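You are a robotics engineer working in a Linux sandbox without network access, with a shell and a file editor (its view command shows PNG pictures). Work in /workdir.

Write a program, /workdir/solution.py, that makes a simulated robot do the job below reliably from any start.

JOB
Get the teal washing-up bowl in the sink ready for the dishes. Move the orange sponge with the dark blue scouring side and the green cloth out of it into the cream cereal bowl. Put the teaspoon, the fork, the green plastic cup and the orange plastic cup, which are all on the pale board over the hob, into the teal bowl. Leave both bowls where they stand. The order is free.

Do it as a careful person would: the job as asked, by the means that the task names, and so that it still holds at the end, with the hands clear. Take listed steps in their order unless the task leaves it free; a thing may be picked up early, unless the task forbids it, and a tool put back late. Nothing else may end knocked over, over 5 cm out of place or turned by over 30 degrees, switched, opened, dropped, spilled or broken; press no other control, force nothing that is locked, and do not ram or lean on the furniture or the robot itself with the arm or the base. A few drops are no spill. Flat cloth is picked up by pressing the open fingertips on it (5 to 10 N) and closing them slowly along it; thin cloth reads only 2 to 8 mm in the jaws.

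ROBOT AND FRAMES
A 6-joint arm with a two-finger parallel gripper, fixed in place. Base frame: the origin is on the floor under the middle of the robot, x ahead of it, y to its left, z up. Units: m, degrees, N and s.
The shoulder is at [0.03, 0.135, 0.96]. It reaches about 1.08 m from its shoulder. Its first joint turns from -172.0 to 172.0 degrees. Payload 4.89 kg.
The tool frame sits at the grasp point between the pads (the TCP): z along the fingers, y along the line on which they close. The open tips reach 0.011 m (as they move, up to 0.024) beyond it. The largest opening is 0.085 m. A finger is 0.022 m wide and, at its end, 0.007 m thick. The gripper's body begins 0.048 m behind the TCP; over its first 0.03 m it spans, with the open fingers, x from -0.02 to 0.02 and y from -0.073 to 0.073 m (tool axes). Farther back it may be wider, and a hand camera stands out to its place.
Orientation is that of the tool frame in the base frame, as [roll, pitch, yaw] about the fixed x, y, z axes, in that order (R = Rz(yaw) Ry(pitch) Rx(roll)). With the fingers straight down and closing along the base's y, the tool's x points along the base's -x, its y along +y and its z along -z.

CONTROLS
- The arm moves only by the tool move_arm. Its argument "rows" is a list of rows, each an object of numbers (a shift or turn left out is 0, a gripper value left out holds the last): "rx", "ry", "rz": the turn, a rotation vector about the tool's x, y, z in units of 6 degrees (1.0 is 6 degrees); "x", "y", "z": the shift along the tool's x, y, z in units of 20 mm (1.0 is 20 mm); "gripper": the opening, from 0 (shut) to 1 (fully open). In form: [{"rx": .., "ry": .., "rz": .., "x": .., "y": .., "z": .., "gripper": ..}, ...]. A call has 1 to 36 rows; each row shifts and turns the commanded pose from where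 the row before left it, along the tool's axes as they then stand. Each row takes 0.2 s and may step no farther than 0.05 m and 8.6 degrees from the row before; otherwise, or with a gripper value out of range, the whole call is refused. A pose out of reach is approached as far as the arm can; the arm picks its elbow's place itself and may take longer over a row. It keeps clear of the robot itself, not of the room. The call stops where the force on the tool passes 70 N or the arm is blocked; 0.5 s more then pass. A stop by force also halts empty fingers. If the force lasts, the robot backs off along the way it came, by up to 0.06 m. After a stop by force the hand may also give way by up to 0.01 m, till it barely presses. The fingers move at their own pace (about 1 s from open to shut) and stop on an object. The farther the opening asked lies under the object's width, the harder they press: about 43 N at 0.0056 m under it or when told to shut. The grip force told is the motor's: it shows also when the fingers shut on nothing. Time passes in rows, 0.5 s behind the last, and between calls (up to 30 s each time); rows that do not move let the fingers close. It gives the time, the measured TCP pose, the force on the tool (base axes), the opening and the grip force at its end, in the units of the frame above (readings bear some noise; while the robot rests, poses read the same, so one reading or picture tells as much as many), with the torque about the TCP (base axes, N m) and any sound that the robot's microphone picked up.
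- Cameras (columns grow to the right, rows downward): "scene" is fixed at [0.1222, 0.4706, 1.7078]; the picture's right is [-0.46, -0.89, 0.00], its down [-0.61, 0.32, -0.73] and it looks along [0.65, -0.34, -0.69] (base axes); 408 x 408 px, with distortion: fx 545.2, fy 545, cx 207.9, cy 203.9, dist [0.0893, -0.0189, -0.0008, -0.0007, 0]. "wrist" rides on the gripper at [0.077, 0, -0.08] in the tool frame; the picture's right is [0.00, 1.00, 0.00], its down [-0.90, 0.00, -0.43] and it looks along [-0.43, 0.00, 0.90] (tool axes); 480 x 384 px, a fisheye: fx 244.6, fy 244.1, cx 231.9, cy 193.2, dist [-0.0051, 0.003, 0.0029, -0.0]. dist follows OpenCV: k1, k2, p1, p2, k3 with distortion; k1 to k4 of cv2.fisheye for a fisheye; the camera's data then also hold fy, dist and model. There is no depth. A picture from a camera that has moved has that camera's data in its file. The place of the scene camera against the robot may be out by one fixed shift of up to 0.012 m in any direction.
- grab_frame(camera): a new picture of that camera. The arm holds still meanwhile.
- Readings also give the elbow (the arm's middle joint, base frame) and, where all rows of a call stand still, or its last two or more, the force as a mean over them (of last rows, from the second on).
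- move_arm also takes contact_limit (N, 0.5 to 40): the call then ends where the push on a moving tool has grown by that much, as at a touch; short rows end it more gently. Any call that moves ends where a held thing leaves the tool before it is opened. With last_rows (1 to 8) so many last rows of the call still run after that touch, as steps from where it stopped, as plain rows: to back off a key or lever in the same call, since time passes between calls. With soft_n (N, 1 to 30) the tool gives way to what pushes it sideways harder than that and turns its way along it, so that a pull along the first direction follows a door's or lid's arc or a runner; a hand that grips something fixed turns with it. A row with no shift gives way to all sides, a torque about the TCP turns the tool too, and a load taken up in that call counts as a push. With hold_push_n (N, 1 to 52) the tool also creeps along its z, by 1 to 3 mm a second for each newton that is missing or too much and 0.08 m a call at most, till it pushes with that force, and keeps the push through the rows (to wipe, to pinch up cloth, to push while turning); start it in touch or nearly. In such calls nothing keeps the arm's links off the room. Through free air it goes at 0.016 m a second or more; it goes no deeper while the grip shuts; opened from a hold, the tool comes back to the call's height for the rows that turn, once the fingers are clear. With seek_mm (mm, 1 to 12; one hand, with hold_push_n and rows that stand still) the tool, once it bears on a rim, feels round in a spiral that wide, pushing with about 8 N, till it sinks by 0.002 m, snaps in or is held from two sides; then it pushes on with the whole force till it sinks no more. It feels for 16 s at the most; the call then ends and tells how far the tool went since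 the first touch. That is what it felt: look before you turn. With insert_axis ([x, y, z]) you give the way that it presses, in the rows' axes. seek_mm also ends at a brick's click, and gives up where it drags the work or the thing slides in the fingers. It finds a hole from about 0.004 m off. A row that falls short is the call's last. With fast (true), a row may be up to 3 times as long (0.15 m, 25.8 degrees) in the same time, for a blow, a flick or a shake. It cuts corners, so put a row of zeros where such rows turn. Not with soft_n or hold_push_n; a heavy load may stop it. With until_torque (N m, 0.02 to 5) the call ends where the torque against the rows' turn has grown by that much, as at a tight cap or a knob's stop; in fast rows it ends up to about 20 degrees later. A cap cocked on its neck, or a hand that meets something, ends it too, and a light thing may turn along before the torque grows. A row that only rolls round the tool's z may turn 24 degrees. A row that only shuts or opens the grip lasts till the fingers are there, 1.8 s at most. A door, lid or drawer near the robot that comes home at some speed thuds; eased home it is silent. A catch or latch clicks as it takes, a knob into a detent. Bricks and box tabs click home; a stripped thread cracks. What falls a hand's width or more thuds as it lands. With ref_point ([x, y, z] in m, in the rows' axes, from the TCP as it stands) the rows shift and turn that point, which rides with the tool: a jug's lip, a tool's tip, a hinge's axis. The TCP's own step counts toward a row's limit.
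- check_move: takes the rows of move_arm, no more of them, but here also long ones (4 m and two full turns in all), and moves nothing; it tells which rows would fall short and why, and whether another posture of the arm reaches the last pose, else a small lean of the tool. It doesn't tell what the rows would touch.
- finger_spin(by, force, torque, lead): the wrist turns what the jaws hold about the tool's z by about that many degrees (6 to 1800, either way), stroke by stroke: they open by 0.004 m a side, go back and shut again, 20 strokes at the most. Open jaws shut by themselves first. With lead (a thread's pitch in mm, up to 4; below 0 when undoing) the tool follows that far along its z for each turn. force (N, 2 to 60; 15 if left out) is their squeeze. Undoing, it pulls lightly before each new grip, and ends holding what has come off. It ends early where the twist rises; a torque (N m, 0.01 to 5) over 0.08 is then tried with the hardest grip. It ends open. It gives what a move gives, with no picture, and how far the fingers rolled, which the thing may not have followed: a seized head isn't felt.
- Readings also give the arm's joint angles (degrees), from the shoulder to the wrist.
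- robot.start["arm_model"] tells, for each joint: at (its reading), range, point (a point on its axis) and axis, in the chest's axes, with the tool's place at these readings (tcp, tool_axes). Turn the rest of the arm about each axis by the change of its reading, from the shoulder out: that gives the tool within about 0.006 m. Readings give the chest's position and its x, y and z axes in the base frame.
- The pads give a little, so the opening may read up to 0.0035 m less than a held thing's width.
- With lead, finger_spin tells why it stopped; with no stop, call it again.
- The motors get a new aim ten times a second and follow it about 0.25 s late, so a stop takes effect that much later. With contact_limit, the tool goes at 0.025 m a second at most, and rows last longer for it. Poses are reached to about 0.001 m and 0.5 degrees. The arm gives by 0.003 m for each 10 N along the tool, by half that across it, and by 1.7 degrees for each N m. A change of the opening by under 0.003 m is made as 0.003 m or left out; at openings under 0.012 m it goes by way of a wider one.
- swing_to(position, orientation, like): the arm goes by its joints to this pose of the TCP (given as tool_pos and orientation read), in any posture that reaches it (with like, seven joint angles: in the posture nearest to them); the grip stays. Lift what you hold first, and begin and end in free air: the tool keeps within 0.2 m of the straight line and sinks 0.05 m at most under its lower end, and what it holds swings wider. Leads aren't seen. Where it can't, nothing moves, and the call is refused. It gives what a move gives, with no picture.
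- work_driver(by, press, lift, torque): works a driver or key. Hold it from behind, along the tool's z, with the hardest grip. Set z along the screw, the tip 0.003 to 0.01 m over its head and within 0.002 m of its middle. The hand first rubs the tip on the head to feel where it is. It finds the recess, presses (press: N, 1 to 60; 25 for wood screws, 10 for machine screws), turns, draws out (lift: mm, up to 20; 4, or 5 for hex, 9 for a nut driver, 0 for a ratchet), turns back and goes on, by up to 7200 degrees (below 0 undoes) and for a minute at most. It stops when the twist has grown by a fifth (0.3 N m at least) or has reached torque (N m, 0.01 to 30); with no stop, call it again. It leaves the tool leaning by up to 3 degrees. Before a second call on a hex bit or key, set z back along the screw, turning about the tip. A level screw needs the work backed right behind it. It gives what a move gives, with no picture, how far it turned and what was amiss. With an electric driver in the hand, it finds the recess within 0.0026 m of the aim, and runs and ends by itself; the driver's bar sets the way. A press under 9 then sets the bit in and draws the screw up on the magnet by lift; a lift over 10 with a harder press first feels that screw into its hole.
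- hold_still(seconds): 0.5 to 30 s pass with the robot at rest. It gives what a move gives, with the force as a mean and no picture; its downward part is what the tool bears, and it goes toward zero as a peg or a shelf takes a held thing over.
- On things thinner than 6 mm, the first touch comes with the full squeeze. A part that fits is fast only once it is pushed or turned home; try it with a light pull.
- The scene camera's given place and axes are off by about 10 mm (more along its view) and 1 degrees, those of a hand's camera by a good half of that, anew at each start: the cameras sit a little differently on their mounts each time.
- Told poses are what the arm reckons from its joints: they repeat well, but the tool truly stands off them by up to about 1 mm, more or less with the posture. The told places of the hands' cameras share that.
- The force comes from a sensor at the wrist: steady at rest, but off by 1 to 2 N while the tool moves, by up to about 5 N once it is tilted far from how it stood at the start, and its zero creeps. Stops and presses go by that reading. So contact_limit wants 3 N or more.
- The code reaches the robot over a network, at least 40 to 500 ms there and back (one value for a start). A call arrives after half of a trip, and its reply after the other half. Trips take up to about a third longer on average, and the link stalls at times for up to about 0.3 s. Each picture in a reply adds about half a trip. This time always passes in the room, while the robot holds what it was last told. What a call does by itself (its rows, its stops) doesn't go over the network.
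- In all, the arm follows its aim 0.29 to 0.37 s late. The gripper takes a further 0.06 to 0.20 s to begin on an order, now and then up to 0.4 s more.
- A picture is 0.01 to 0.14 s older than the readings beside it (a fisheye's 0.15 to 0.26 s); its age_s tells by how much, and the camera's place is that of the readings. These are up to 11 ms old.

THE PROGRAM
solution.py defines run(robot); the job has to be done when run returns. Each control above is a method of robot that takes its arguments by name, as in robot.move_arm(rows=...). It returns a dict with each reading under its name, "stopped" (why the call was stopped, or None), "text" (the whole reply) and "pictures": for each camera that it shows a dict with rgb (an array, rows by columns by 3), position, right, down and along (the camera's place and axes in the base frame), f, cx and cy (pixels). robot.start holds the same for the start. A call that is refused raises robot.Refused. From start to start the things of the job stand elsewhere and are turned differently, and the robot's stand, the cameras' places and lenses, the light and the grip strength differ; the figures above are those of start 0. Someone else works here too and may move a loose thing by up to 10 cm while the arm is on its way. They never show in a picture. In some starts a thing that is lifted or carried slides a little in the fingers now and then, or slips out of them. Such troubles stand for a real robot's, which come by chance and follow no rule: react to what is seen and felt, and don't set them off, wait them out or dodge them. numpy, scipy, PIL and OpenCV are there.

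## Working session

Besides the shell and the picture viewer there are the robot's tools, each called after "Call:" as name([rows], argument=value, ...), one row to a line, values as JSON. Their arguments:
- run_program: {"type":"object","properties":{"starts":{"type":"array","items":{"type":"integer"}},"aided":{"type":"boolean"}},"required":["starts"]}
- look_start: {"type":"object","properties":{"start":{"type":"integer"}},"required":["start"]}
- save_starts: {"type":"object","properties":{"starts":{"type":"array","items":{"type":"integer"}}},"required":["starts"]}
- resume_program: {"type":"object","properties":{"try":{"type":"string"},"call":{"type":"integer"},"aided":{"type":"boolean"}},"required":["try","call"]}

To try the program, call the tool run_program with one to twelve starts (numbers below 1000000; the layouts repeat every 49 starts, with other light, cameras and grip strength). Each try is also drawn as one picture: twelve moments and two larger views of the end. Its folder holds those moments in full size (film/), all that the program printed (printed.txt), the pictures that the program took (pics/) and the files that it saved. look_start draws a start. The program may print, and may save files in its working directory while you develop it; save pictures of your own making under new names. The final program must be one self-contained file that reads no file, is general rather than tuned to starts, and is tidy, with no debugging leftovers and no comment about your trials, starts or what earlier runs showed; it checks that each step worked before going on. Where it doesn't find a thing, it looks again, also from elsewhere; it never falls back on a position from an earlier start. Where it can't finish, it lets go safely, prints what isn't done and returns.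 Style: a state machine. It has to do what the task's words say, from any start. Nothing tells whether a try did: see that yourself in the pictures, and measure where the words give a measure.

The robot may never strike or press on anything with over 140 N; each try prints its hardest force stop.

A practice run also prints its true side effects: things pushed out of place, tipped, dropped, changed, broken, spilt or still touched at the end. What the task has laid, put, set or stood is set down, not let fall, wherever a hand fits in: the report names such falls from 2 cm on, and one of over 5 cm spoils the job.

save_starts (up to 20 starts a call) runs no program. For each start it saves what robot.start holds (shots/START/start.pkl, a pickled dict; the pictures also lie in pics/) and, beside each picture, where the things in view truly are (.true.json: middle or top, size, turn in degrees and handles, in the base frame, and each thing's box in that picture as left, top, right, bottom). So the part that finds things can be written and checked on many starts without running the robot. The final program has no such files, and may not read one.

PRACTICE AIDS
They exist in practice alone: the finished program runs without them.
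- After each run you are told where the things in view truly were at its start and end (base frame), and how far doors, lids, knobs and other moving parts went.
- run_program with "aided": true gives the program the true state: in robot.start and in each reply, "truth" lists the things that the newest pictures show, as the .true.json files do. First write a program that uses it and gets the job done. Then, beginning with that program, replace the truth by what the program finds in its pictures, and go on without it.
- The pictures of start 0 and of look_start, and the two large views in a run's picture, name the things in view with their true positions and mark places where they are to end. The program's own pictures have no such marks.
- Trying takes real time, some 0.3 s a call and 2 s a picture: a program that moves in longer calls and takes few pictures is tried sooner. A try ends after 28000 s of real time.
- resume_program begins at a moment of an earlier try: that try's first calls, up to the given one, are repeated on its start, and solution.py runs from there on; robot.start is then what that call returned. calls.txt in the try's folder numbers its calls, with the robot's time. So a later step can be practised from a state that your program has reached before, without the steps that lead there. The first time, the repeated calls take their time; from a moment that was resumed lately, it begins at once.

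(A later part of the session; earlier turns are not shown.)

Call:
run_program(starts=[28,29,6,27], aided=true)

```text
start 28: the program ran to its end; ended at 161 s after 70 calls; force stops 0; side effects: none; picture: runs/034_start28/film.png
truly, at the start (base frame, m): scouring sponge middle [0.845, -0.229, 0.819]; cereal bowl middle [0.689, 0.155, 0.946], turned 173.0 degrees; microfibre cloth middle [0.824, -0.138, 0.792], its own corners [[0.768, -0.074, 0.842], [0.739, -0.21, 0.805], [0.875, -0.146, 0.812], [0.897, -0.11, 0.824]], 41% lying open; teaspoon middle [0.653, 0.331, 0.919], turned -176.0 degrees; washing-up bowl middle [0.816, -0.16, 0.824], turned -87.0 degrees; fork middle [0.69, 0.42, 0.923], turned 0.0 degrees; plastic cup middle [0.846, 0.16, 0.962], turned -165.0 degrees; plastic cup middle [0.89, 0.271, 0.962], turned -89.0 degrees
truly, at the end (base frame, m): scouring sponge middle [0.684, 0.159, 0.986]; cereal bowl middle [0.689, 0.155, 0.946], turned 173.0 degrees; microfibre cloth middle [0.696, 0.165, 0.951], its own corners [[0.665, 0.161, 0.923], [0.679, 0.099, 0.949], [0.719, 0.149, 0.922], [0.692, 0.167, 0.922]], 19% lying open; teaspoon middle [0.653, 0.331, 0.919], turned -176.0 degrees; washing-up bowl middle [0.816, -0.162, 0.824], turned -87.0 degrees; fork middle [0.69, 0.42, 0.923], turned 0.0 degrees; plastic cup middle [0.846, 0.16, 0.962], turned -165.0 degrees; plastic cup middle [0.89, 0.271, 0.962], turned -89.0 degrees
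truly, parts that move: flame guard turns from 0 (shut) to 94 (open) degrees: 94 at the start, 94 to 94 on the way, 94 at the end; front ring knob turns from 0 (shut) to 150 (open) degrees: 0 at the start, 0 to 0 on the way, 0 at the end; rear ring knob turns from 0 (shut) to 150 (open) degrees: 0 at the start, 0 to 0 on the way, 0 at the end; folding leaf turns from 0 (shut) to 165 (open) degrees: -0 at the start, -0 to -0 on the way, -0 at the end; large ring knob turns from 0 (shut) to 150 (open) degrees: 0 at the start, 0 to 0 on the way, 0 at the end; tap spout turns from 0 (shut) to 90 (open) degrees: 0 at the start, 0 to 0 on the way, 0 at the end; sink plug's pull ring turns from 0 (shut) to 180 (open) degrees: -0 at the start, -0 to -0 on the way, -0 at the end; worktop lid turns from 0 (shut) to 97 (open) degrees: 97 at the start, 97 to 97 on the way, 97 at the end
The job is done.

start 29: the program ran to its end; ended at 156 s after 70 calls; force stops 0; side effects: none; picture: runs/034_start29/film.png
truly, at the start (base frame, m): scouring sponge middle [0.895, -0.229, 0.819]; cereal bowl middle [0.758, 0.183, 0.946], turned 80.0 degrees; microfibre cloth middle [0.874, -0.138, 0.792], its own corners [[0.818, -0.074, 0.842], [0.789, -0.21, 0.805], [0.925, -0.146, 0.812], [0.947, -0.11, 0.824]], 41% lying open; teaspoon middle [0.671, 0.352, 0.919], turned -8.0 degrees; washing-up bowl middle [0.866, -0.16, 0.824], turned -87.0 degrees; fork middle [0.74, 0.42, 0.923], turned 0.0 degrees; plastic cup middle [0.929, 0.132, 0.962], turned -116.0 degrees; plastic cup middle [0.939, 0.347, 0.962], turned -72.0 degrees
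truly, at the end (base frame, m): scouring sponge middle [0.753, 0.191, 0.99]; cereal bowl middle [0.758, 0.183, 0.946], turned 80.0 degrees; microfibre cloth middle [0.759, 0.194, 0.951], its own corners [[0.732, 0.182, 0.923], [0.763, 0.124, 0.954], [0.8, 0.179, 0.932], [0.759, 0.187, 0.922]], 19% lying open; teaspoon middle [0.671, 0.352, 0.919], turned -8.0 degrees; washing-up bowl middle [0.866, -0.16, 0.824], turned -87.0 degrees; fork middle [0.74, 0.42, 0.923], turned 0.0 degrees; plastic cup middle [0.929, 0.132, 0.962], turned -116.0 degrees; plastic cup middle [0.939, 0.347, 0.962], turned -72.0 degrees
truly, parts that move: flame guard turns from 0 (shut) to 94 (open) degrees: 94 at the start, 94 to 94 on the way, 94 at the end; front ring knob turns from 0 (shut) to 150 (open) degrees: 0 at the start, 0 to 0 on the way, 0 at the end; rear ring knob turns from 0 (shut) to 150 (open) degrees: 0 at the start, 0 to 0 on the way, 0 at the end; folding leaf turns from 0 (shut) to 165 (open) degrees: -0 at the start, -0 to -0 on the way, -0 at the end; large ring knob turns from 0 (shut) to 150 (open) degrees: 0 at the start, 0 to 0 on the way, 0 at the end; sink plug's pull ring turns from 0 (shut) to 180 (open) degrees: -0 at the start, -0 to -0 on the way, -0 at the end; worktop lid turns from 0 (shut) to 97 (open) degrees: 97 at the start, 97 to 97 on the way, 97 at the end; tap spout turns from 0 (shut) to 90 (open) degrees: 0 at the start, 0 to 0 on the way, 0 at the end
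The job is done.

start 6: the program ran to its end; ended at 169 s after 71 calls; force stops 0; side effects: none; picture: runs/034_start6/film.png
truly, at the start (base frame, m): scouring sponge middle [0.945, -0.279, 0.819]; cereal bowl middle [0.805, 0.127, 0.946], turned -11.0 degrees; microfibre cloth middle [0.924, -0.188, 0.792], its own corners [[0.868, -0.124, 0.842], [0.839, -0.26, 0.805], [0.975, -0.196, 0.812], [0.997, -0.16, 0.824]], 41% lying open; teaspoon middle [0.899, 0.339, 0.919], turned 87.0 degrees; washing-up bowl middle [0.916, -0.211, 0.824], turned -87.0 degrees; fork middle [0.763, 0.377, 0.923], turned -160.0 degrees; plastic cup middle [0.954, 0.098, 0.962], turned -4.0 degrees; plastic cup middle [0.988, 0.285, 0.962], turned -98.0 degrees
truly, at the end (base frame, m): scouring sponge middle [0.805, 0.129, 0.985]; cereal bowl middle [0.801, 0.124, 0.946], turned -14.0 degrees; microfibre cloth middle [0.803, 0.131, 0.951], its own corners [[0.769, 0.12, 0.925], [0.775, 0.093, 0.931], [0.82, 0.079, 0.938], [0.804, 0.122, 0.922]], 22% lying open; teaspoon middle [0.899, 0.339, 0.919], turned 87.0 degrees; washing-up bowl middle [0.916, -0.21, 0.824], turned -87.0 degrees; fork middle [0.763, 0.377, 0.923], turned -160.0 degrees; plastic cup middle [0.954, 0.098, 0.962], turned -4.0 degrees; plastic cup middle [0.988, 0.285, 0.962], turned -98.0 degrees; hob cover board middle [0.837, 0.229, 0.906], turned -93.0 degrees
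truly, parts that move: flame guard turns from 0 (shut) to 94 (open) degrees: 94 at the start, 94 to 94 on the way, 94 at the end; front ring knob turns from 0 (shut) to 150 (open) degrees: 0 at the start, 0 to 0 on the way, 0 at the end; rear ring knob turns from 0 (shut) to 150 (open) degrees: 0 at the start, 0 to 0 on the way, 0 at the end; large ring knob turns from 0 (shut) to 150 (open) degrees: 0 at the start, 0 to 0 on the way, 0 at the end; folding leaf turns from 0 (shut) to 165 (open) degrees: -0 at the start, -0 to -0 on the way, -0 at the end; sink plug's pull ring turns from 0 (shut) to 180 (open) degrees: -0 at the start, -0 to -0 on the way, -0 at the end; worktop lid turns from 0 (shut) to 97 (open) degrees: 97 at the start, 97 to 97 on the way, 97 at the end; tap spout turns from 0 (shut) to 90 (open) degrees: 0 at the start, 0 to 0 on the way, 0 at the end
The job is done.

start 27: the program ran to its end; ended at 362 s after 151 calls; force stops 0; side effects: none; picture: runs/034_start27/film.png
truly, at the start (base frame, m): scouring sponge middle [0.895, -0.229, 0.819]; cereal bowl middle [0.722, 0.16, 0.946], turned -10.0 degrees; microfibre cloth middle [0.874, -0.138, 0.792], its own corners [[0.818, -0.074, 0.842], [0.789, -0.21, 0.805], [0.925, -0.146, 0.812], [0.947, -0.11, 0.824]], 41% lying open; teaspoon middle [0.691, 0.333, 0.919], turned -139.0 degrees; washing-up bowl middle [0.866, -0.161, 0.824], turned -87.0 degrees; fork middle [0.74, 0.42, 0.923], turned 0.0 degrees; plastic cup middle [0.882, 0.189, 0.962], turned -75.0 degrees; plastic cup middle [0.871, 0.337, 0.962], turned 98.0 degrees
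truly, at the end (base frame, m): scouring sponge middle [0.719, 0.156, 0.991]; cereal bowl middle [0.724, 0.154, 0.946], turned -6.0 degrees; microfibre cloth middle [0.727, 0.16, 0.95], its own corners [[0.7, 0.153, 0.923], [0.739, 0.096, 0.954], [0.77, 0.15, 0.939], [0.731, 0.16, 0.922]], 19% lying open; teaspoon middle [0.691, 0.333, 0.919], turned -138.0 degrees; washing-up bowl middle [0.866, -0.161, 0.824], turned -87.0 degrees; fork middle [0.74, 0.42, 0.923], turned 0.0 degrees; plastic cup middle [0.882, 0.189, 0.962], turned -75.0 degrees; plastic cup middle [0.871, 0.337, 0.962], turned 98.0 degrees; hob cover board middle [0.787, 0.279, 0.906], turned -93.0 degrees
truly, parts that move: flame guard turns from 0 (shut) to 94 (open) degrees: 94 at the start, 94 to 94 on the way, 94 at the end; rear ring knob turns from 0 (shut) to 150 (open) degrees: 0 at the start, 0 to 0 on the way, 0 at the end; front ring knob turns from 0 (shut) to 150 (open) degrees: 0 at the start, 0 to 0 on the way, 0 at the end; large ring knob turns from 0 (shut) to 150 (open) degrees: 0 at the start, 0 to 0 on the way, 0 at the end; folding leaf turns from 0 (shut) to 165 (open) degrees: -0 at the start, -0 to -0 on the way, -0 at the end; sink plug's pull ring turns from 0 (shut) to 180 (open) degrees: -0 at the start, -0 to -0 on the way, -0 at the end; tap spout turns from 0 (shut) to 90 (open) degrees: 0 at the start, 0 to 0 on the way, 0 at the end; hot tap turns from 0 (shut) to 120 (open) degrees: 0 at the start, 0 to 0 on the way, 0 at the end
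PLACE: injected
GRASP: no room for the hand to take the sponge
GRASP: no room for the hand to take the sponge
GRASP: no room for the hand to take the sponge
GRASP: no room for the hand to take the sponge
GRASP: no room for the hand to take the sponge
The job is done.
```

```bash
cd /workdir; ls; wc -l src/*; cat dev/build.sh; cat src/00_head.py src/10_view.py
```

```text
dev
pics
runs
shots
solution.py
src
src_v1
src_v2
src_v3
start0
viz
  107 src/00_head.py
  129 src/10_view.py
  143 src/12_fit.py
  122 src/14_cutlery.py
   35 src/16_soft.py
  169 src/20_arm.py
  164 src/30_kitchen.py
  527 src/40_things.py
  162 src/50_job.py
 1558 total
#!/bin/bash
# build.sh [final | extra.py]
cd /workdir; if [ "$1" = final ]; then cat src/*.py > solution.py; else cat src/*.py dev/wrap.py $1 > solution.py; fi; python3 -c "import ast;ast.parse(open('/workdir/solution.py').read())"; wc -l solution.py
"""Get the washing-up bowl ready: cloth and sponge into the cereal bowl, cutlery and cups in.

The file has four layers: geometry, vision, motion, and the state machine (class Job).
Lengths are in metres and angles in degrees, in the robot's base frame unless said otherwise.
"""
import itertools
import math
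from collections import Counter
from dataclasses import dataclass, replace
from enum import Enum, auto
from functools import cached_property

import cv2
import numpy as np
from scipy import ndimage
from scipy.optimize import least_squares
from scipy.spatial import cKDTree
from scipy.spatial.transform import Rotation

# ---------------------------------------------------------------------------- geometry

UP = np.array([0.0, 0.0, 1.0])
FULL_OPENING = 0.085

# Heights of the kitchen's surfaces.
BOARD_Z = 0.912
HOB_Z = 0.875
BASIN_FLOOR_Z = 0.774
BASIN_RIM_Z = 0.878
BOWL_RIM_Z = 0.98

# The board's middle as seen from the sink, its half sizes and its heading.
BOARD_FROM_SINK = np.array([-0.08, 0.44, 0.0])
BOARD_HALF = np.array([0.188, 0.189])
BOARD_HEADING = -3.0


def unit(v):
    v = np.asarray(v, float)
    return v / (np.linalg.norm(v, axis=-1, keepdims=True) + 1e-12)


def level(p, z=0.0):
    """The point p, set at height z."""
    return np.array([p[0], p[1], z])


def apart(a, b):
    """Distance in plan between points."""
    return np.hypot(a[..., 0] - b[..., 0], a[..., 1] - b[..., 1])


def along(heading):
    return np.array([math.cos(math.radians(heading)), math.sin(math.radians(heading)), 0.0])


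def heading_of(v):
    return math.degrees(math.atan2(v[1], v[0]))


def wrap(angle):
    return (angle + 180.0) % 360.0 - 180.0


def turn(axis, angle):
    return Rotation.from_rotvec(unit(axis) * math.radians(angle)).as_matrix()


def tool_axes(spin, lean=0.0, toward=0.0):
    """Fingers down, spun about the vertical, then leaning with their tips toward a heading."""
    return turn(along(toward - 90), lean) @ turn(UP, spin) @ np.diag([-1.0, 1.0, -1.0])


def rings(profile, count=36):
    """Points on a body of revolution, given as (radius, height) pairs."""
    a = np.arange(count) * 2 * np.pi / count
    return np.vstack([np.column_stack([r * np.cos(a), r * np.sin(a), np.full(count, z)])
                      for r, z in profile])


def corners(xs, ys, zs):
    return np.array(list(itertools.product(xs, ys, zs)), float)


def strung(knots, step=0.005):
    """Points along a polyline, about one step apart."""
    knots = np.array(knots, float)
    return np.vstack([np.linspace(a, b, 2 + int(np.linalg.norm(b - a) / step))
                      for a, b in zip(knots, knots[1:])])


@dataclass
class Pose:
    centre: np.ndarray
    axes: np.ndarray

    def apply(self, points):
        return self.centre + points @ self.axes.T

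    def local(self, points):
        return (points - self.centre) @ self.axes


def upright(centre, heading=0.0):
    return Pose(np.array(centre, float), turn(UP, heading))


# ------------------------------------------------------------------------------ vision

# Hue range (degrees), least saturation and least brightness of each colour, after white balance.
# Cream reaches into green, since the cloth tints the bowl that it lies in.
COLOURS = {
    "teal": (170, 201, 0.45, 0.05),
    "blue": (201, 250, 0.30, 0.05),
    "lime": (75, 113, 0.22, 0.1),
    "green": (108, 155, 0.25, 0.05),
    "orange": (8, 36, 0.48, 0.05),
    "cream": (39, 113, 0.09, 0.05),
}


class Camera:
    """What is learnt about one camera: how it sits on its mount, and its colour cast."""

    def __init__(self):
        self.mount = np.zeros(6)
        self.gain = np.ones(3)


class View:
    """One picture, with its geometry and its colour masks."""

    def __init__(self, picture, camera, tool=None, opening=FULL_OPENING, held=()):
        self.picture, self.camera = picture, camera
        self.tool, self.opening, self.held = tool, opening, held
        u, _, vt = np.linalg.svd(np.array([picture["right"], picture["down"], picture["along"]]))
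        self.axes = (u @ vt).T
        self.focal = np.array([picture["f"], picture.get("fy", picture["f"])])
        self.middle = np.array([picture["cx"], picture["cy"]])
        self.dist = list(picture.get("dist", [])) + [0.0] * 5
        self.fisheye = picture.get("model") == "fisheye"
        self.masks = {}

    def pose(self, mount=None):
        mount = self.camera.mount if mount is None else mount
        return Pose(self.picture["position"] + self.axes @ mount[:3],
                    self.axes @ Rotation.from_rotvec(mount[3:]).as_matrix())

    def project(self, points, mount=None):
        c, k = self.pose(mount).local(points), self.dist
        r = np.hypot(c[..., 0], c[..., 1]) + 1e-12
        if self.fisheye:
            t = np.arctan2(r, c[..., 2])
            scale = t * (1 + k[0] * t**2 + k[1] * t**4 + k[2] * t**6 + k[3] * t**8)
        else:
            t = np.minimum(r / np.maximum(c[..., 2], 1e-6), 1.2)
            scale = t * (1 + k[0] * t**2 + k[1] * t**4 + k[4] * t**6)
        return self.middle + self.focal * c[..., :2] * (scale / r)[..., None]

    def rays(self, pixels):
        """Directions of sight; the lens's slight distortion is left out."""
        q = (np.asarray(pixels, float) - self.middle) / self.focal
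        r = np.linalg.norm(q, axis=-1, keepdims=True) + 1e-12
        t = r if self.fisheye else np.arctan(r)
        return np.concatenate([q / r * np.sin(t), np.cos(t)], -1) @ self.pose().axes.T

    def on_level(self, pixels, z):
        """Where the lines of sight through these pixels meet the height z."""
        eye, d = self.pose().centre, self.rays(pixels)
        return eye + d * (z - eye[2]) / np.minimum(d[..., 2:], -1e-3)

    @staticmethod
    def sample(image, pixels):
        flat = pixels.reshape(-1, pixels.shape[-2], 2).astype(np.float32)
        values = cv2.remap(image, flat[..., 0], flat[..., 1], cv2.INTER_LINEAR)
        return values.reshape(pixels.shape[:-1] + image.shape[2:])

    def silhouette(self, points):
        image = np.zeros(self.picture["rgb"].shape[:2], np.uint8)
        cv2.fillConvexPoly(image, cv2.convexHull(self.project(points).round().astype(np.int32)), 1)
        return image

    @cached_property
    def clear(self):
        """1 where the room shows; 0 on the hand, on what it holds and outside the lens."""
        rows, columns = np.indices(self.picture["rgb"].shape[:2])
        hidden = np.hypot(columns - self.middle[0], rows - self.middle[1]) > 1.02 * self.focal[0]
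        hidden = hidden.astype(np.uint8)
        if self.held:
            hidden |= self.coloured(self.held).astype(np.uint8)
        if self.tool is not None:
            for part in hand_parts(self.opening):
                hidden |= self.silhouette(self.tool.apply(part))
        return 1 - cv2.dilate(hidden, np.ones((9, 9))).astype(np.float32)

    @cached_property
    def rgb(self):
        raw = self.picture["rgb"].astype(np.float32) / 255
        return cv2.GaussianBlur(raw, (0, 0), 0.7) * self.camera.gain.astype(np.float32)

    def coloured(self, colours):
        """1 where the picture has one of these colours; glare pales them and shifts their hue."""
        hue, saturation, value = cv2.split(cv2.cvtColor(self.rgb, cv2.COLOR_RGB2HSV))
        glare = self.picture["rgb"].max(2) >= 248
        hit = glare & (saturation < 0.2) & ("cream" in colours)
        for low, high, palest, darkest in (COLOURS[c] for c in colours):
            hit |= ((hue >= low) & (hue < high + 12 * glare) & (value > darkest)
                    & (saturation > palest * (1 - 0.3 * glare)))
        hit = cv2.medianBlur(hit.astype(np.float32), 3)
        if len(colours) > 1:
            hit = cv2.morphologyEx(hit, cv2.MORPH_CLOSE, np.ones((7, 7)))
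        return ndimage.binary_fill_holes(hit).astype(np.float32)

    def mask(self, colours):
        if colours not in self.masks:
            self.masks[colours] = self.coloured(colours) * self.clear
        return self.masks[colours]


def tip_reach(opening):
    """How far the fingertips stand beyond the TCP."""
    return 0.024 - 0.013 * (opening / FULL_OPENING) ** 2


def hand_parts(opening):
    """The gripper as convex point sets in the tool frame."""
    half, tip = opening / 2, tip_reach(opening)
    parts = [corners((-0.03, 0.03), (-0.036, 0.036), (-0.066, -0.1))]
    for side in (np.array([1, 1, 1]), np.array([1, -1, 1])):
        pad = corners((-0.011, 0.011), (half, half + 0.008), (tip, tip - 0.04))
        joint = corners((-0.018, 0.018), (half - 0.004, half + 0.026), (tip - 0.042, tip - 0.055))
        root = corners((-0.02, 0.02), (0.0, half / 2 + 0.055), (-0.085,))
        parts += [pad * side, np.vstack([joint, root]) * side]
    return parts
```

```bash
cd /workdir; cat src/40_things.py
```

```text
# ------------------------------------------------------------------------------ things

def best_of(options, what):
    """The option of highest merit among (merit, option) pairs."""
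    if not options:
        raise Trouble(f"no room for the hand to {what}")
    return max(options, key=lambda option: option[0])[1]


def roominess(gap):
    """Merit of a clearance: the first millimetres count most."""
    return 20 * (1 - math.exp(-gap / 0.008))


class Thing:
    """One thing to be moved. The state machine calls find, grasp, lift, place and arrived in turn.

    find tells whether the thing lies somewhere to be picked up; arrived, whether it is in its bowl.
    """

    colours = ()
    GRIP_WIDTHS = (0.0, FULL_OPENING)
    CARRY_Z = 1.125

    def __init__(self, name, kitchen):
        self.name, self.kitchen, self.arm = name, kitchen, kitchen.arm
        self.grip_aim = self.grip_pose = None

    @property
    def pose(self):
        return self.kitchen.poses[self.name]

    def remember(self, pose):
        """Note the thing's pose, or that it is unknown; tells whether it is known."""
        self.kitchen.poses.pop(self.name, None)
        if pose:
            self.kitchen.poses[self.name] = pose
        return pose is not None

    def check_hold(self):
        low, high = self.GRIP_WIDTHS
        if not (self.arm.gripping and low < self.arm.width < high):
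            raise Trouble(f"the {self.name} is not in the hand")

    def take_in_hand(self):
        """Note how the thing was gripped; from now on it moves with the hand."""
        self.check_hold()
        self.grip_aim, self.grip_pose = self.arm.aim, self.kitchen.poses.pop(self.name, None)
        self.kitchen.carried = self

    def aim_with(self, centre, angle):
        """The aim that has the held thing's middle at this point, turned by this angle."""
        reach = self.grip_aim.point - self.grip_pose.centre
        return self.grip_aim.turned(angle).at(centre + turn(UP, angle) @ reach)

    def plan_straddle(self, spots, heading, opening, sides):
        """An aim whose fingers close across this heading on one of the spots (point, cost).

        The hand leans where reach or room call for it, with the camera on its upper side.
        """
        tree, options = self.kitchen.obstacles(self.name), []
        for (point, cost), pitch, side, flip in itertools.product(
                spots, (0, 12, -12, 24, -24, 34, -34), sides, (0, 180)):
            axes = turn(along(heading), side) @ tool_axes(heading + flip, pitch, heading)
            aim = Aim.of(point, axes)
            if axes[2, 0] > -0.1 and self.arm.reaches(aim, aim.back(0.08)):
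                path = [aim.back(distance) for distance in (0.013, 0.05, 0.09)]
                gap = clearance(tree, path, opening)
                if gap > 0:
                    options.append((roominess(gap) - cost - abs(pitch) / 6 - abs(side) / 3, aim))
        return best_of(options, f"take the {self.name}")

    def carry(self, home, plan, hover):
        """Carry the thing to a bowl and look for that bowl anew. Gives the aim to put it down at.

        plan gives that aim for the bowl's place, and hover the aim to look from.
        """
        kitchen, arm = self.kitchen, self.arm
        for _ in range(3):
            before = kitchen.poses[home].centre
            aim = plan(before)
            arm.travel(arm.within_reach(hover(aim)), self.CARRY_Z, step=0.03)
            self.check_hold()
            kitchen.follow(home, [kitchen.snap()])
            if apart(before, kitchen.poses[home].centre) < 0.015:
                return aim.by(kitchen.poses[home].centre - before)
        raise Trouble(f"the bowl for the {self.name} is not found in one place")

    def release(self, opening):
        self.arm.grip(opening)
        self.kitchen.carried = None

    def put_back(self):
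        """Set the thing down where it was taken from."""
        self.arm.travel(self.arm.within_reach(self.grip_aim.by(UP * 0.06)), self.CARRY_Z)
        self.arm.touch_down(self.grip_aim, self.grip_aim.by(UP * -0.01))
        self.release(min(self.arm.width + 0.025, FULL_OPENING))


class Soft(Thing):
    """The cloth and the sponge share the cereal bowl: the cloth to the left, the sponge beside it."""

    LEFT = 90

    def areas_at_bowl(self):
        """The area of the thing's colour that shows within the bowl's rim, and just around it."""
        view = self.kitchen.look_at_bowl()
        spots = plan_grid(level(self.kitchen.bowl, BOWL_RIM_Z), 0.12, 0.12, 0.002)
        areas = view.sample(view.mask(self.colours), view.project(spots)) * 0.002 ** 2
        inside = apart(spots, self.kitchen.bowl) < 0.088
        return areas[inside].sum(), areas[~inside].sum()


class Cloth(Soft):
    colours = ("lime",)
    GRIP_WIDTHS = (0.001, 0.04)
    CARRY_Z = 1.18
    OPENING = 0.06

    def __init__(self, name, kitchen):
        super().__init__(name, kitchen)
        self.spot = None

    def patches(self, views, middle, half):
        """Patches of cloth around this place, as points a little over what they lie on."""
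        spots = block(middle, half, (0.0,), 0.005)
        spots[..., 2] = self.kitchen.ground(spots) + 0.015
        return colour_blobs(views, self.colours, spots)

    def seek(self, views, middle, half):
        """Choose a spot to pinch: near the cloth's middle, but not over a bowl's wall."""
        patch = next(iter(self.patches(views, middle, half)), ())
        if len(patch) < 120 or apart(patch.mean(0), self.kitchen.bowl) < 0.05:
            return False
        spots = patch[(abs(apart(patch, self.kitchen.basin) - 0.11) > 0.055)
                      & (abs(apart(patch, self.kitchen.bowl) - 0.06) > 0.04)]
        if not len(spots):
            raise Trouble("the cloth hangs where it cannot be pressed")
        self.spot = spots[apart(spots, patch.mean(0)).argmin()]
        return True

    def find(self):
        kitchen = self.kitchen
        return (self.seek([kitchen.look_at_basin()], kitchen.basin, 0.2)
                or self.seek(kitchen.look_at_board(), kitchen.board.centre, 0.3))

    def plan_grasp(self):
        point = self.spot + UP * 0.015
        tree, out, options = self.kitchen.obstacles(), self.arm.azimuth(point), []
        for facing, lean in itertools.product((20, -35, 45, -60, 90, 150, -150), (8, 16)):
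            aim = Aim(point, out + facing - 180, lean, out)
            path = [aim.by(UP * rise) for rise in (0, 0.05, 0.1, 0.15)]
            if self.arm.reaches(*path):
                gap = clearance(tree, path, self.OPENING)
                options.append((roominess(gap) - abs(facing - 20) / 15 - lean / 4, aim))
        return best_of(options, "take the cloth")

    def grasp(self):
        """Press the open fingertips on the cloth and close them slowly along it."""
        arm, aim = self.arm, self.plan_grasp()
        arm.travel(aim.by([-0.03, 0, 0.2]), CRUISE_Z, opening=self.OPENING)
        arm.move(aim.by(UP * 0.06))
        if not arm.feel(aim.by(UP * -0.035), 4):
            raise Trouble("the fingers met nothing where the cloth lay")
        arm.grip(*[self.OPENING] * 3, hold_push_n=7)
        arm.grip(*np.linspace(self.OPENING - 0.005, 0, 12), hold_push_n=7)
        arm.grip(0, 0)

    def lift(self):
        aim = self.grip_aim
        self.arm.move(aim.by(UP * 0.1), aim.by([-0.04, 0, 0.2]), step=0.02)

    def place(self):
        """Lower the cloth with a twist, so that it coils up inside the bowl."""
        arm, spin = self.arm, self.arm.azimuth(self.kitchen.bowl) - 160
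        aim = self.carry("bowl", lambda bowl: Aim(level(bowl, 1.05), spin),
                         lambda aim: aim.by(0.09 * along(spin)).at_height(self.CARRY_Z))
        above = Aim(level(aim.point, self.CARRY_Z - 0.02), spin, 10, spin + 160)
        arm.move(arm.within_reach(above), step=0.02)
        low = aim.turned(60).by(0.016 * along(self.LEFT)).at_height(BOWL_RIM_Z + 0.005)
        arm.move(aim.by(0.01 * along(self.LEFT)), low, step=0.008)
        arm.feel(low.at_height(0.94), 6)
        self.release(0.026)
        arm.move(low.at_height(1.07), step=0.02)

    def arrived(self):
        inside, around = self.areas_at_bowl()
        return inside > 0.0005 and around < inside / 3


class Sponge(Soft):
    """Taken by its top edge. Lying flat it is wider than the jaws, so it is taken by a corner."""

    colours = SHAPES["sponge"].colours
    GRIP_WIDTHS = (0.004, FULL_OPENING)
    EDGE_OPENING, CORNER_OPENING, LET_GO_OPENING = 0.05, 0.078, 0.036
    ATTITUDES = [turn(UP, heading) @ turn([1, 0, 0], tilt)
                 for tilt, span in ((0, 90), (30, 360), (55, 360), (75, 360), (90, 180))
                 for heading in range(0, span, 15)]

    def __init__(self, name, kitchen):
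        super().__init__(name, kitchen)
        self.flat = False

    def seek(self, views, middle, half, floor):
        spots = block(middle, half, np.arange(floor, floor + 0.12, 0.008), 0.008)
        pose = find_tilted(views, SHAPES["sponge"], spots, self.ATTITUDES, 0.55)
        cup = self.kitchen.poses.get("orange cup")
        if pose is None or (cup and apart(pose.centre, cup.centre) < 0.035):
            return self.remember(None)
        ground = self.kitchen.ground(pose.centre)
        self.flat = abs(pose.axes[2, 2]) > 0.6 and pose.centre[2] < ground + 0.031
        if self.flat:
            lying = upright(level(pose.centre, ground + 0.016), heading_of(pose.axes[:, 0]))
            pose, _ = fit(views, SHAPES["sponge"], lying, TURNING_IN_PLAN)
        return self.remember(pose)

    def look_in_basin(self):
        kitchen = self.kitchen
        views = [kitchen.look_from(Aim(kitchen.way_in + shift, spin, 10, 0))
                 for shift, spin in (([-0.01, 0, 0], 75), ([0, -0.01, 0], 15))]
        return self.seek(views, kitchen.basin, 0.11, BASIN_FLOOR_Z)

    def find(self):
        kitchen = self.kitchen
        return self.look_in_basin() or (
            self.seek(kitchen.look_at_board(), kitchen.board.centre, 0.3, HOB_Z)
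            and apart(self.pose.centre, kitchen.bowl) > 0.055)

    def stance(self):
        """The middle of the top edge, the heading it leans toward, and by how much."""
        normal = self.pose.axes[:, 2] * math.copysign(1, self.pose.axes[2, 2])
        top = self.pose.centre + SPONGE_HALF[1] * unit(UP - normal * normal[2])
        return top, heading_of(-normal), math.degrees(math.asin(min(normal[2], 1)))

    def plan_edge(self, point, heading, opening):
        """An aim at this point whose fingers close along the heading."""
        tree, options = self.kitchen.obstacles("sponge"), []
        for spin, lean, flip in itertools.product((90, -90), (0, 8, 16, 24), (0, 180)):
            aim = Aim(point, heading + spin, lean, heading + spin + flip)
            if self.arm.reaches(aim, aim.back(0.1)):
                gap = clearance(tree, [aim, aim.back(0.05), aim.back(0.1)], opening)
                merit = roominess(gap) - abs(lean - 8) / 3 - abs(wrap(aim.spin)) / 60
                options.append((merit, aim))
        return best_of(options, "take the sponge")

    def approach(self, aim, opening):
        self.arm.move(self.kitchen.gate(aim), aim.back(0.08), aim.by(UP * 0.025), opening=opening)

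    def stand_up(self, top, heading, tilt):
        """Draw the top edge off the wall, so that a finger fits behind it."""
        arm, aim = self.arm, self.plan_edge(top + UP * 0.021 + 0.002 * along(heading), heading, 0.0)
        self.approach(aim, 0.0)
        arm.feel(aim.by(UP * -0.003))
        pull = 2 * SPONGE_HALF[1] * math.sin(math.radians(tilt)) + 0.004
        arm.move(arm.aim.by(-pull * along(heading)), step=0.005)
        arm.move(arm.aim.by(UP * 0.02), step=0.004)
        arm.move(arm.aim.back(0.08))

    def take_edge(self, top, heading):
        aim = self.plan_edge(top - UP * 0.003, heading, self.EDGE_OPENING)
        self.approach(aim.by(UP * 0.01), self.EDGE_OPENING)
        self.arm.feel(aim, 4)
        self.arm.grip(0.025)
        self.arm.grip(0.01)

    def take_corner(self):
        """Set the fingertips down on both sides of the roomiest corner, and close them."""
        tree, centre = self.kitchen.obstacles("sponge"), self.pose.centre
        out = max(heading_of(self.pose.axes[:, 0]) + np.arange(45, 360, 90),
                  key=lambda heading: tree.query(centre + 0.04 * along(heading))[0])
        aim = self.plan_straddle([(centre + 0.036 * along(out), 0)], out, self.CORNER_OPENING, (0,))
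        self.approach(aim.by(UP * 0.015), self.CORNER_OPENING)
        self.arm.feel(aim.by(UP * -0.006), 4)
        self.arm.grip(*np.linspace(self.CORNER_OPENING, 0.008, 12), hold_push_n=4)
        self.arm.grip(0.008, 0.008)

    def grasp(self):
        for _ in range(4):
            if self.flat:
                return self.take_corner()
            top, heading, tilt = self.stance()
            if self.kitchen.ground(top + 0.033 * along(heading)) < top[2] - 0.02 or tilt < 6:
                return self.take_edge(top, heading)
            self.stand_up(top, heading, tilt)
            if not self.look_in_basin():
                raise Trouble("the sponge is no longer in sight")
        raise Trouble("the sponge does not come off the wall")

    def lift(self):
        self.arm.move(self.grip_aim.by(UP * 0.03), self.kitchen.gate(self.grip_aim), step=0.02)

    def plan_slant(self, bowl):
        """An aim that slants the sponge in along the bowl's wall, beside the cloth."""
        tree, options = self.kitchen.obstacles("bowl"), []
        for off, spin in itertools.product(range(-90, 91, 15), (-90, 90)):
            toward = self.LEFT + off
            aim = Aim(level(bowl, 1.0) - 0.042 * along(toward), toward + spin, 15, toward)
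            path = [aim.back(-0.018), aim.back(0.05), aim.by(UP * 0.11)]
            if self.arm.reaches(*path):
                merit = roominess(clearance(tree, path, self.LET_GO_OPENING) - 0.01)
                options.append((merit - abs(off) / 10 - abs(wrap(aim.spin)) / 30, aim))
        return best_of(options, "lay the sponge down")

    def slant_in(self):
        arm = self.arm
        aim = self.carry("bowl", self.plan_slant, lambda aim: aim.by(UP * 0.11))
        arm.move(aim.back(0.05), step=0.02)
        arm.feel(aim.back(-0.018), 6)
        self.kitchen.carried = None
        arm.move(arm.aim.by(0.008 * along(aim.toward)), step=0.003, opening=self.LET_GO_OPENING)
        arm.move(arm.aim.back(0.05), step=0.01)

    def plan_lay(self, bowl):
        """An aim that lays the sponge on the cloth, with the held corner over the free side."""
        tree, options = self.kitchen.obstacles("bowl"), []
        for angle in range(0, 360, 15):
            aim = self.aim_with(level(bowl, 0.965), angle)
            path = [aim, aim.back(0.06), aim.by(UP * 0.13)]
            if self.arm.reaches(*path):
                off = wrap(heading_of(bowl - aim.point) - self.LEFT)
                merit = roominess(clearance(tree, path, self.CORNER_OPENING) - 0.01)
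                options.append((merit - abs(off) / 10, aim))
        return best_of(options, "lay the sponge down")

    def lay_in(self):
        arm = self.arm
        aim = self.carry("bowl", self.plan_lay, lambda aim: aim.by(UP * 0.13))
        arm.move(aim.by(UP * 0.06), step=0.02)
        arm.feel(aim, 6)
        self.release(self.CORNER_OPENING)
        arm.move(arm.aim.back(0.06), step=0.015)

    def place(self):
        return self.lay_in() if self.flat else self.slant_in()

    def arrived(self):
        return self.areas_at_bowl()[0] > 0.002


class Cutlery(Thing):
    GRIP_WIDTHS = (0.002, 0.02)
    OPENING = 0.024

    def find(self):
        if self.name not in self.kitchen.poses:
            self.kitchen.poses.update(self.kitchen.cutlery_on_board(self.kitchen.look_at_board()))
        return self.name in self.kitchen.poses

    def plan_grasp(self):
        """An aim at the arch of the handle, where the fingers get farthest under it."""
        spots = [(self.pose.apply(np.array([offset, 0, 0.002])), 150 * abs(offset - 0.005))
                 for offset in (0.005, 0.015, -0.015, -0.035)]
        return self.plan_straddle(spots, heading_of(self.pose.axes[:, 0]), self.OPENING,
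                                  (0, 8, -8, 15, -15))

    def approach(self):
        """Bring the fingers close over the piece, watching it on the way. Gives the aim."""
        kitchen, arm = self.kitchen, self.arm
        view = kitchen.look_from(self.plan_grasp().back(0.1).at_height(1.05))
        plan, odd, seen = kitchen.board_clutter([view])
        self.remember(plan.settle(self.name, self.pose, odd, seen))
        if plan.bare(self.name, self.pose, odd, seen):
            raise Trouble(f"the {self.name} is no longer where it was")
        aim = self.plan_grasp()
        arm.travel(aim.back(0.085), arm.aim.point[2], opening=self.OPENING)
        arm.move(aim.back(0.04))
        plan, odd, seen = kitchen.board_clutter([kitchen.snap()])
        if plan.bare(self.name, self.pose, odd, seen):
            raise Trouble(f"the {self.name} is no longer under the fingers")
        return aim

    def grasp(self):
        arm, aim = self.arm, self.approach()
        touched = arm.touch_down(aim.back(0.015), aim.back(0.006))
        tips = arm.aim.pose.apply(np.vstack(hand_parts(self.OPENING)))[:, 2].min()
        if not touched or tips > BOARD_Z + 0.006:
            raise Trouble(f"the fingers did not reach the board beside the {self.name}")
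        sideways = abs(aim.pose.axes[2, 1])
        arm.move(arm.aim.by(UP * (0.002 - sideways * self.OPENING / 2)), step=0.003)
        arm.grip(0.0)

    def lift(self):
        self.arm.move(self.grip_aim.by(UP * 0.02), self.grip_aim.back(0.08), step=0.015)

    def resting(self, basin, heading=0, aside=0.0):
        """The piece's pose as it lies across the washing-up bowl, so far aside of the middle."""
        pose = upright(level(basin) + aside * along(heading + 90), heading)
        rest = self.kitchen.ground(pose.apply(0.93 * SKINS[self.name])).max()
        return upright(level(pose.centre, rest + CUTLERY_RISE), heading)

    def plan_lay(self, basin):
        """An aim that lays the piece across the bowl's middle, or beside cups that stand there."""
        kitchen, options = self.kitchen, []
        laid = [kitchen.poses[name] for name in CUTLERY if kitchen.put_away(name)]
        line = heading_of(laid[0].axes[:, 0]) if laid else 100
        tree, cups = kitchen.obstacles(*CUTLERY), kitchen.obstacles("basin", *CUTLERY)
        for heading, aside in itertools.product(range(-180, 180, 5), (0, 0.055, -0.055, 0.07, -0.07)):
            pose = self.resting(basin, heading, aside)
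            aim = self.aim_with(pose.centre, heading - heading_of(self.grip_pose.axes[:, 0]))
            path = [aim.by(UP * rise) for rise in (0, 0.04, 0.08, 0.12)]
            gap = clearance(tree, path, self.OPENING)
            room = cups.query(Pose(level(pose.centre, BASIN_RIM_Z), pose.axes).apply(SKINS[self.name]))[0]
            if gap > -0.012 and room.min() > 0.008 and self.arm.reaches(*path):
                askew = abs(wrap(2 * (heading - line))) / 2
                merit = roominess(gap + 0.008) - askew / 2 - 1000 * abs(aside)
                options.append((merit - 2 * (wrap(aim.spin) > 0), aim))
        return best_of(options, f"lay the {self.name} down")

    def place(self):
        arm = self.arm
        aim = self.carry("basin", self.plan_lay, lambda aim: aim.by([-0.03, 0, 0]).at_height(1.02))
        arm.move(aim.by(UP * 0.1), aim.by(UP * 0.04), step=0.025)
        arm.touch_down(aim, aim.at_height(BASIN_FLOOR_Z + 0.018))
        self.check_hold()
        self.release(self.OPENING)
        arm.move(aim.by(UP * 0.1), aim.at(self.kitchen.way_in), step=0.025)

    def arrived(self):
        kitchen = self.kitchen
        view = kitchen.look_at_basin()
        plan = PlanMap(self.resting(kitchen.basin).centre, 0.125)
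        steel, seen = plan.steel(view, apart(plan.points, kitchen.basin) < 0.12)
        score, pose = plan.search(self.name, steel, seen)
        return self.remember(pose if score >= 0.32 - 0.05 * sum(map(kitchen.put_away, CUPS)) else None)


class Cup(Thing):
    GRIP_WIDTHS = (0.055, 0.08)
    GRIP_POINT = np.array([0, 0, 0.028])
    LYING = [turn(UP, heading) @ turn([0, 1, 0], 84) for heading in range(0, 360, 20)]

    @property
    def colours(self):
        return SHAPES[self.name].colours

    @property
    def standing(self):
        return self.pose.axes[2, 2] > 0.7

    def seek(self, views, middle, half, floor):
        """Look for the cup standing on this floor, and failing that, lying on it."""
        shape = SHAPES[self.name]
        spots = plan_grid(level(middle, floor + CUP_HEIGHT / 2), half, half, 0.01)
        lying = block(middle, half, (floor + 0.032,), 0.006)
        return self.remember(find_upright(views, shape, spots, 0.55)
                             or find_tilted(views, shape, lying, self.LYING, 0.55))

    def find(self):
        kitchen = self.kitchen
        return (self.name in kitchen.poses
                or self.seek(kitchen.look_at_board(), kitchen.board.centre, 0.22, BOARD_Z))

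    @staticmethod
    def hover(aim):
        """Back along the fingers, till their tips are just over the rims of standing cups."""
        return aim.back(0.055).at_height(BOARD_Z + CUP_HEIGHT + 0.03)

    def plan_grasp(self):
        """An aim at the cup just under its rim."""
        point = self.pose.apply(self.GRIP_POINT)
        if not self.standing:
            return self.plan_straddle([(level(point, BOARD_Z + 0.033), 0)],
                                      heading_of(self.pose.axes[:, 2]), FULL_OPENING, (0, 12, -12))
        tree, out, options = self.kitchen.obstacles(self.name), self.arm.azimuth(point), []
        for side, lean in itertools.product((8, 20, 35, 55, 75, -30, -50, -70), range(20, 51, 5)):
            aim = Aim(point, out + side - 180, lean, out + side)
            path = [aim, aim.back(0.04), self.hover(aim), aim.by([-0.02, 0, 0.04])]
            if self.arm.reaches(*path):
                gap = clearance(tree, path, FULL_OPENING)
                options.append((roominess(gap) - abs(lean - 25) / 3 - abs(side) / 20, aim))
        return best_of(options, f"take the {self.name}")

    def grasp(self):
        arm = self.arm
        for _ in range(4):
            before = self.pose
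            view = self.kitchen.look_from(self.hover(self.plan_grasp()))
            if not self.seek([view], before.centre, 0.12, BOARD_Z):
                raise Trouble(f"the {self.name} is no longer where it was")
            if apart(before.centre, self.pose.centre) < 0.008:
                break
        aim = self.plan_grasp()
        arm.move(self.hover(aim), aim.back(0.05), step=0.02)
        if arm.feel(aim, 4):
            raise Trouble(f"the fingers touched something on their way to the {self.name}")
        arm.grip(0.07)
        arm.grip(0.066)

    def lift(self):
        self.arm.move(self.grip_aim.by(UP * 0.01), self.grip_aim.by([-0.02, 0, 0.04]), step=0.015)

    def plan_stand(self, basin):
        """An aim that sets the cup on the bowl's floor, clear of what is there; far side first."""
        kitchen, options = self.kitchen, []
        tree, contents = kitchen.obstacles(), kitchen.obstacles("basin")
        radii, heights = np.linspace(*CUP_WALL, 11).T
        for side in range(-172, 180, 20):
            angle = self.arm.azimuth(basin) + side - self.grip_aim.spin + 180
            axes = turn(UP, angle) @ self.grip_pose.axes
            hull, spine = SHAPES[self.name].hull @ axes.T, np.outer(heights, axes[:, 2])
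            for heading, radius in itertools.product(range(0, 360, 15), (0.042, 0.049)):
                centre = level(basin) + radius * along(heading)
                centre[2] = (kitchen.ground(centre + hull) - hull[:, 2]).max()
                room = (contents.query(centre + spine)[0] - radii).min()
                aim = self.aim_with(centre, angle)
                path = [aim, aim.by(UP * 0.05), aim.by(UP * 0.11), aim.back(0.05)]
                if room > -0.02 and self.arm.reaches(aim, path[2]):
                    merit = 2 * roominess(room) + roominess(clearance(tree, path, FULL_OPENING) + 0.008)
                    options.append((merit + 6 * along(heading)[0] - abs(side) / 20 - 500 * centre[2], aim))
        return best_of(options, f"set the {self.name} down")

    def place(self):
        arm = self.arm
        aim = self.carry("basin", self.plan_stand,
                         lambda aim: aim.at(self.kitchen.way_in + [-0.03, 0.01, 0.05]))
        arm.move(aim.by(UP * 0.11), aim.by(UP * 0.05), step=0.02)
        arm.touch_down(aim, aim.by(UP * -0.015))
        self.check_hold()
        self.release(FULL_OPENING)
        arm.move(arm.aim.back(0.05), arm.aim.back(0.06).by(UP * 0.07), step=0.015)

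    def arrived(self):
        view = self.kitchen.look_at_basin()
        return self.seek([view], self.kitchen.basin, 0.08, BASIN_FLOOR_Z)
```

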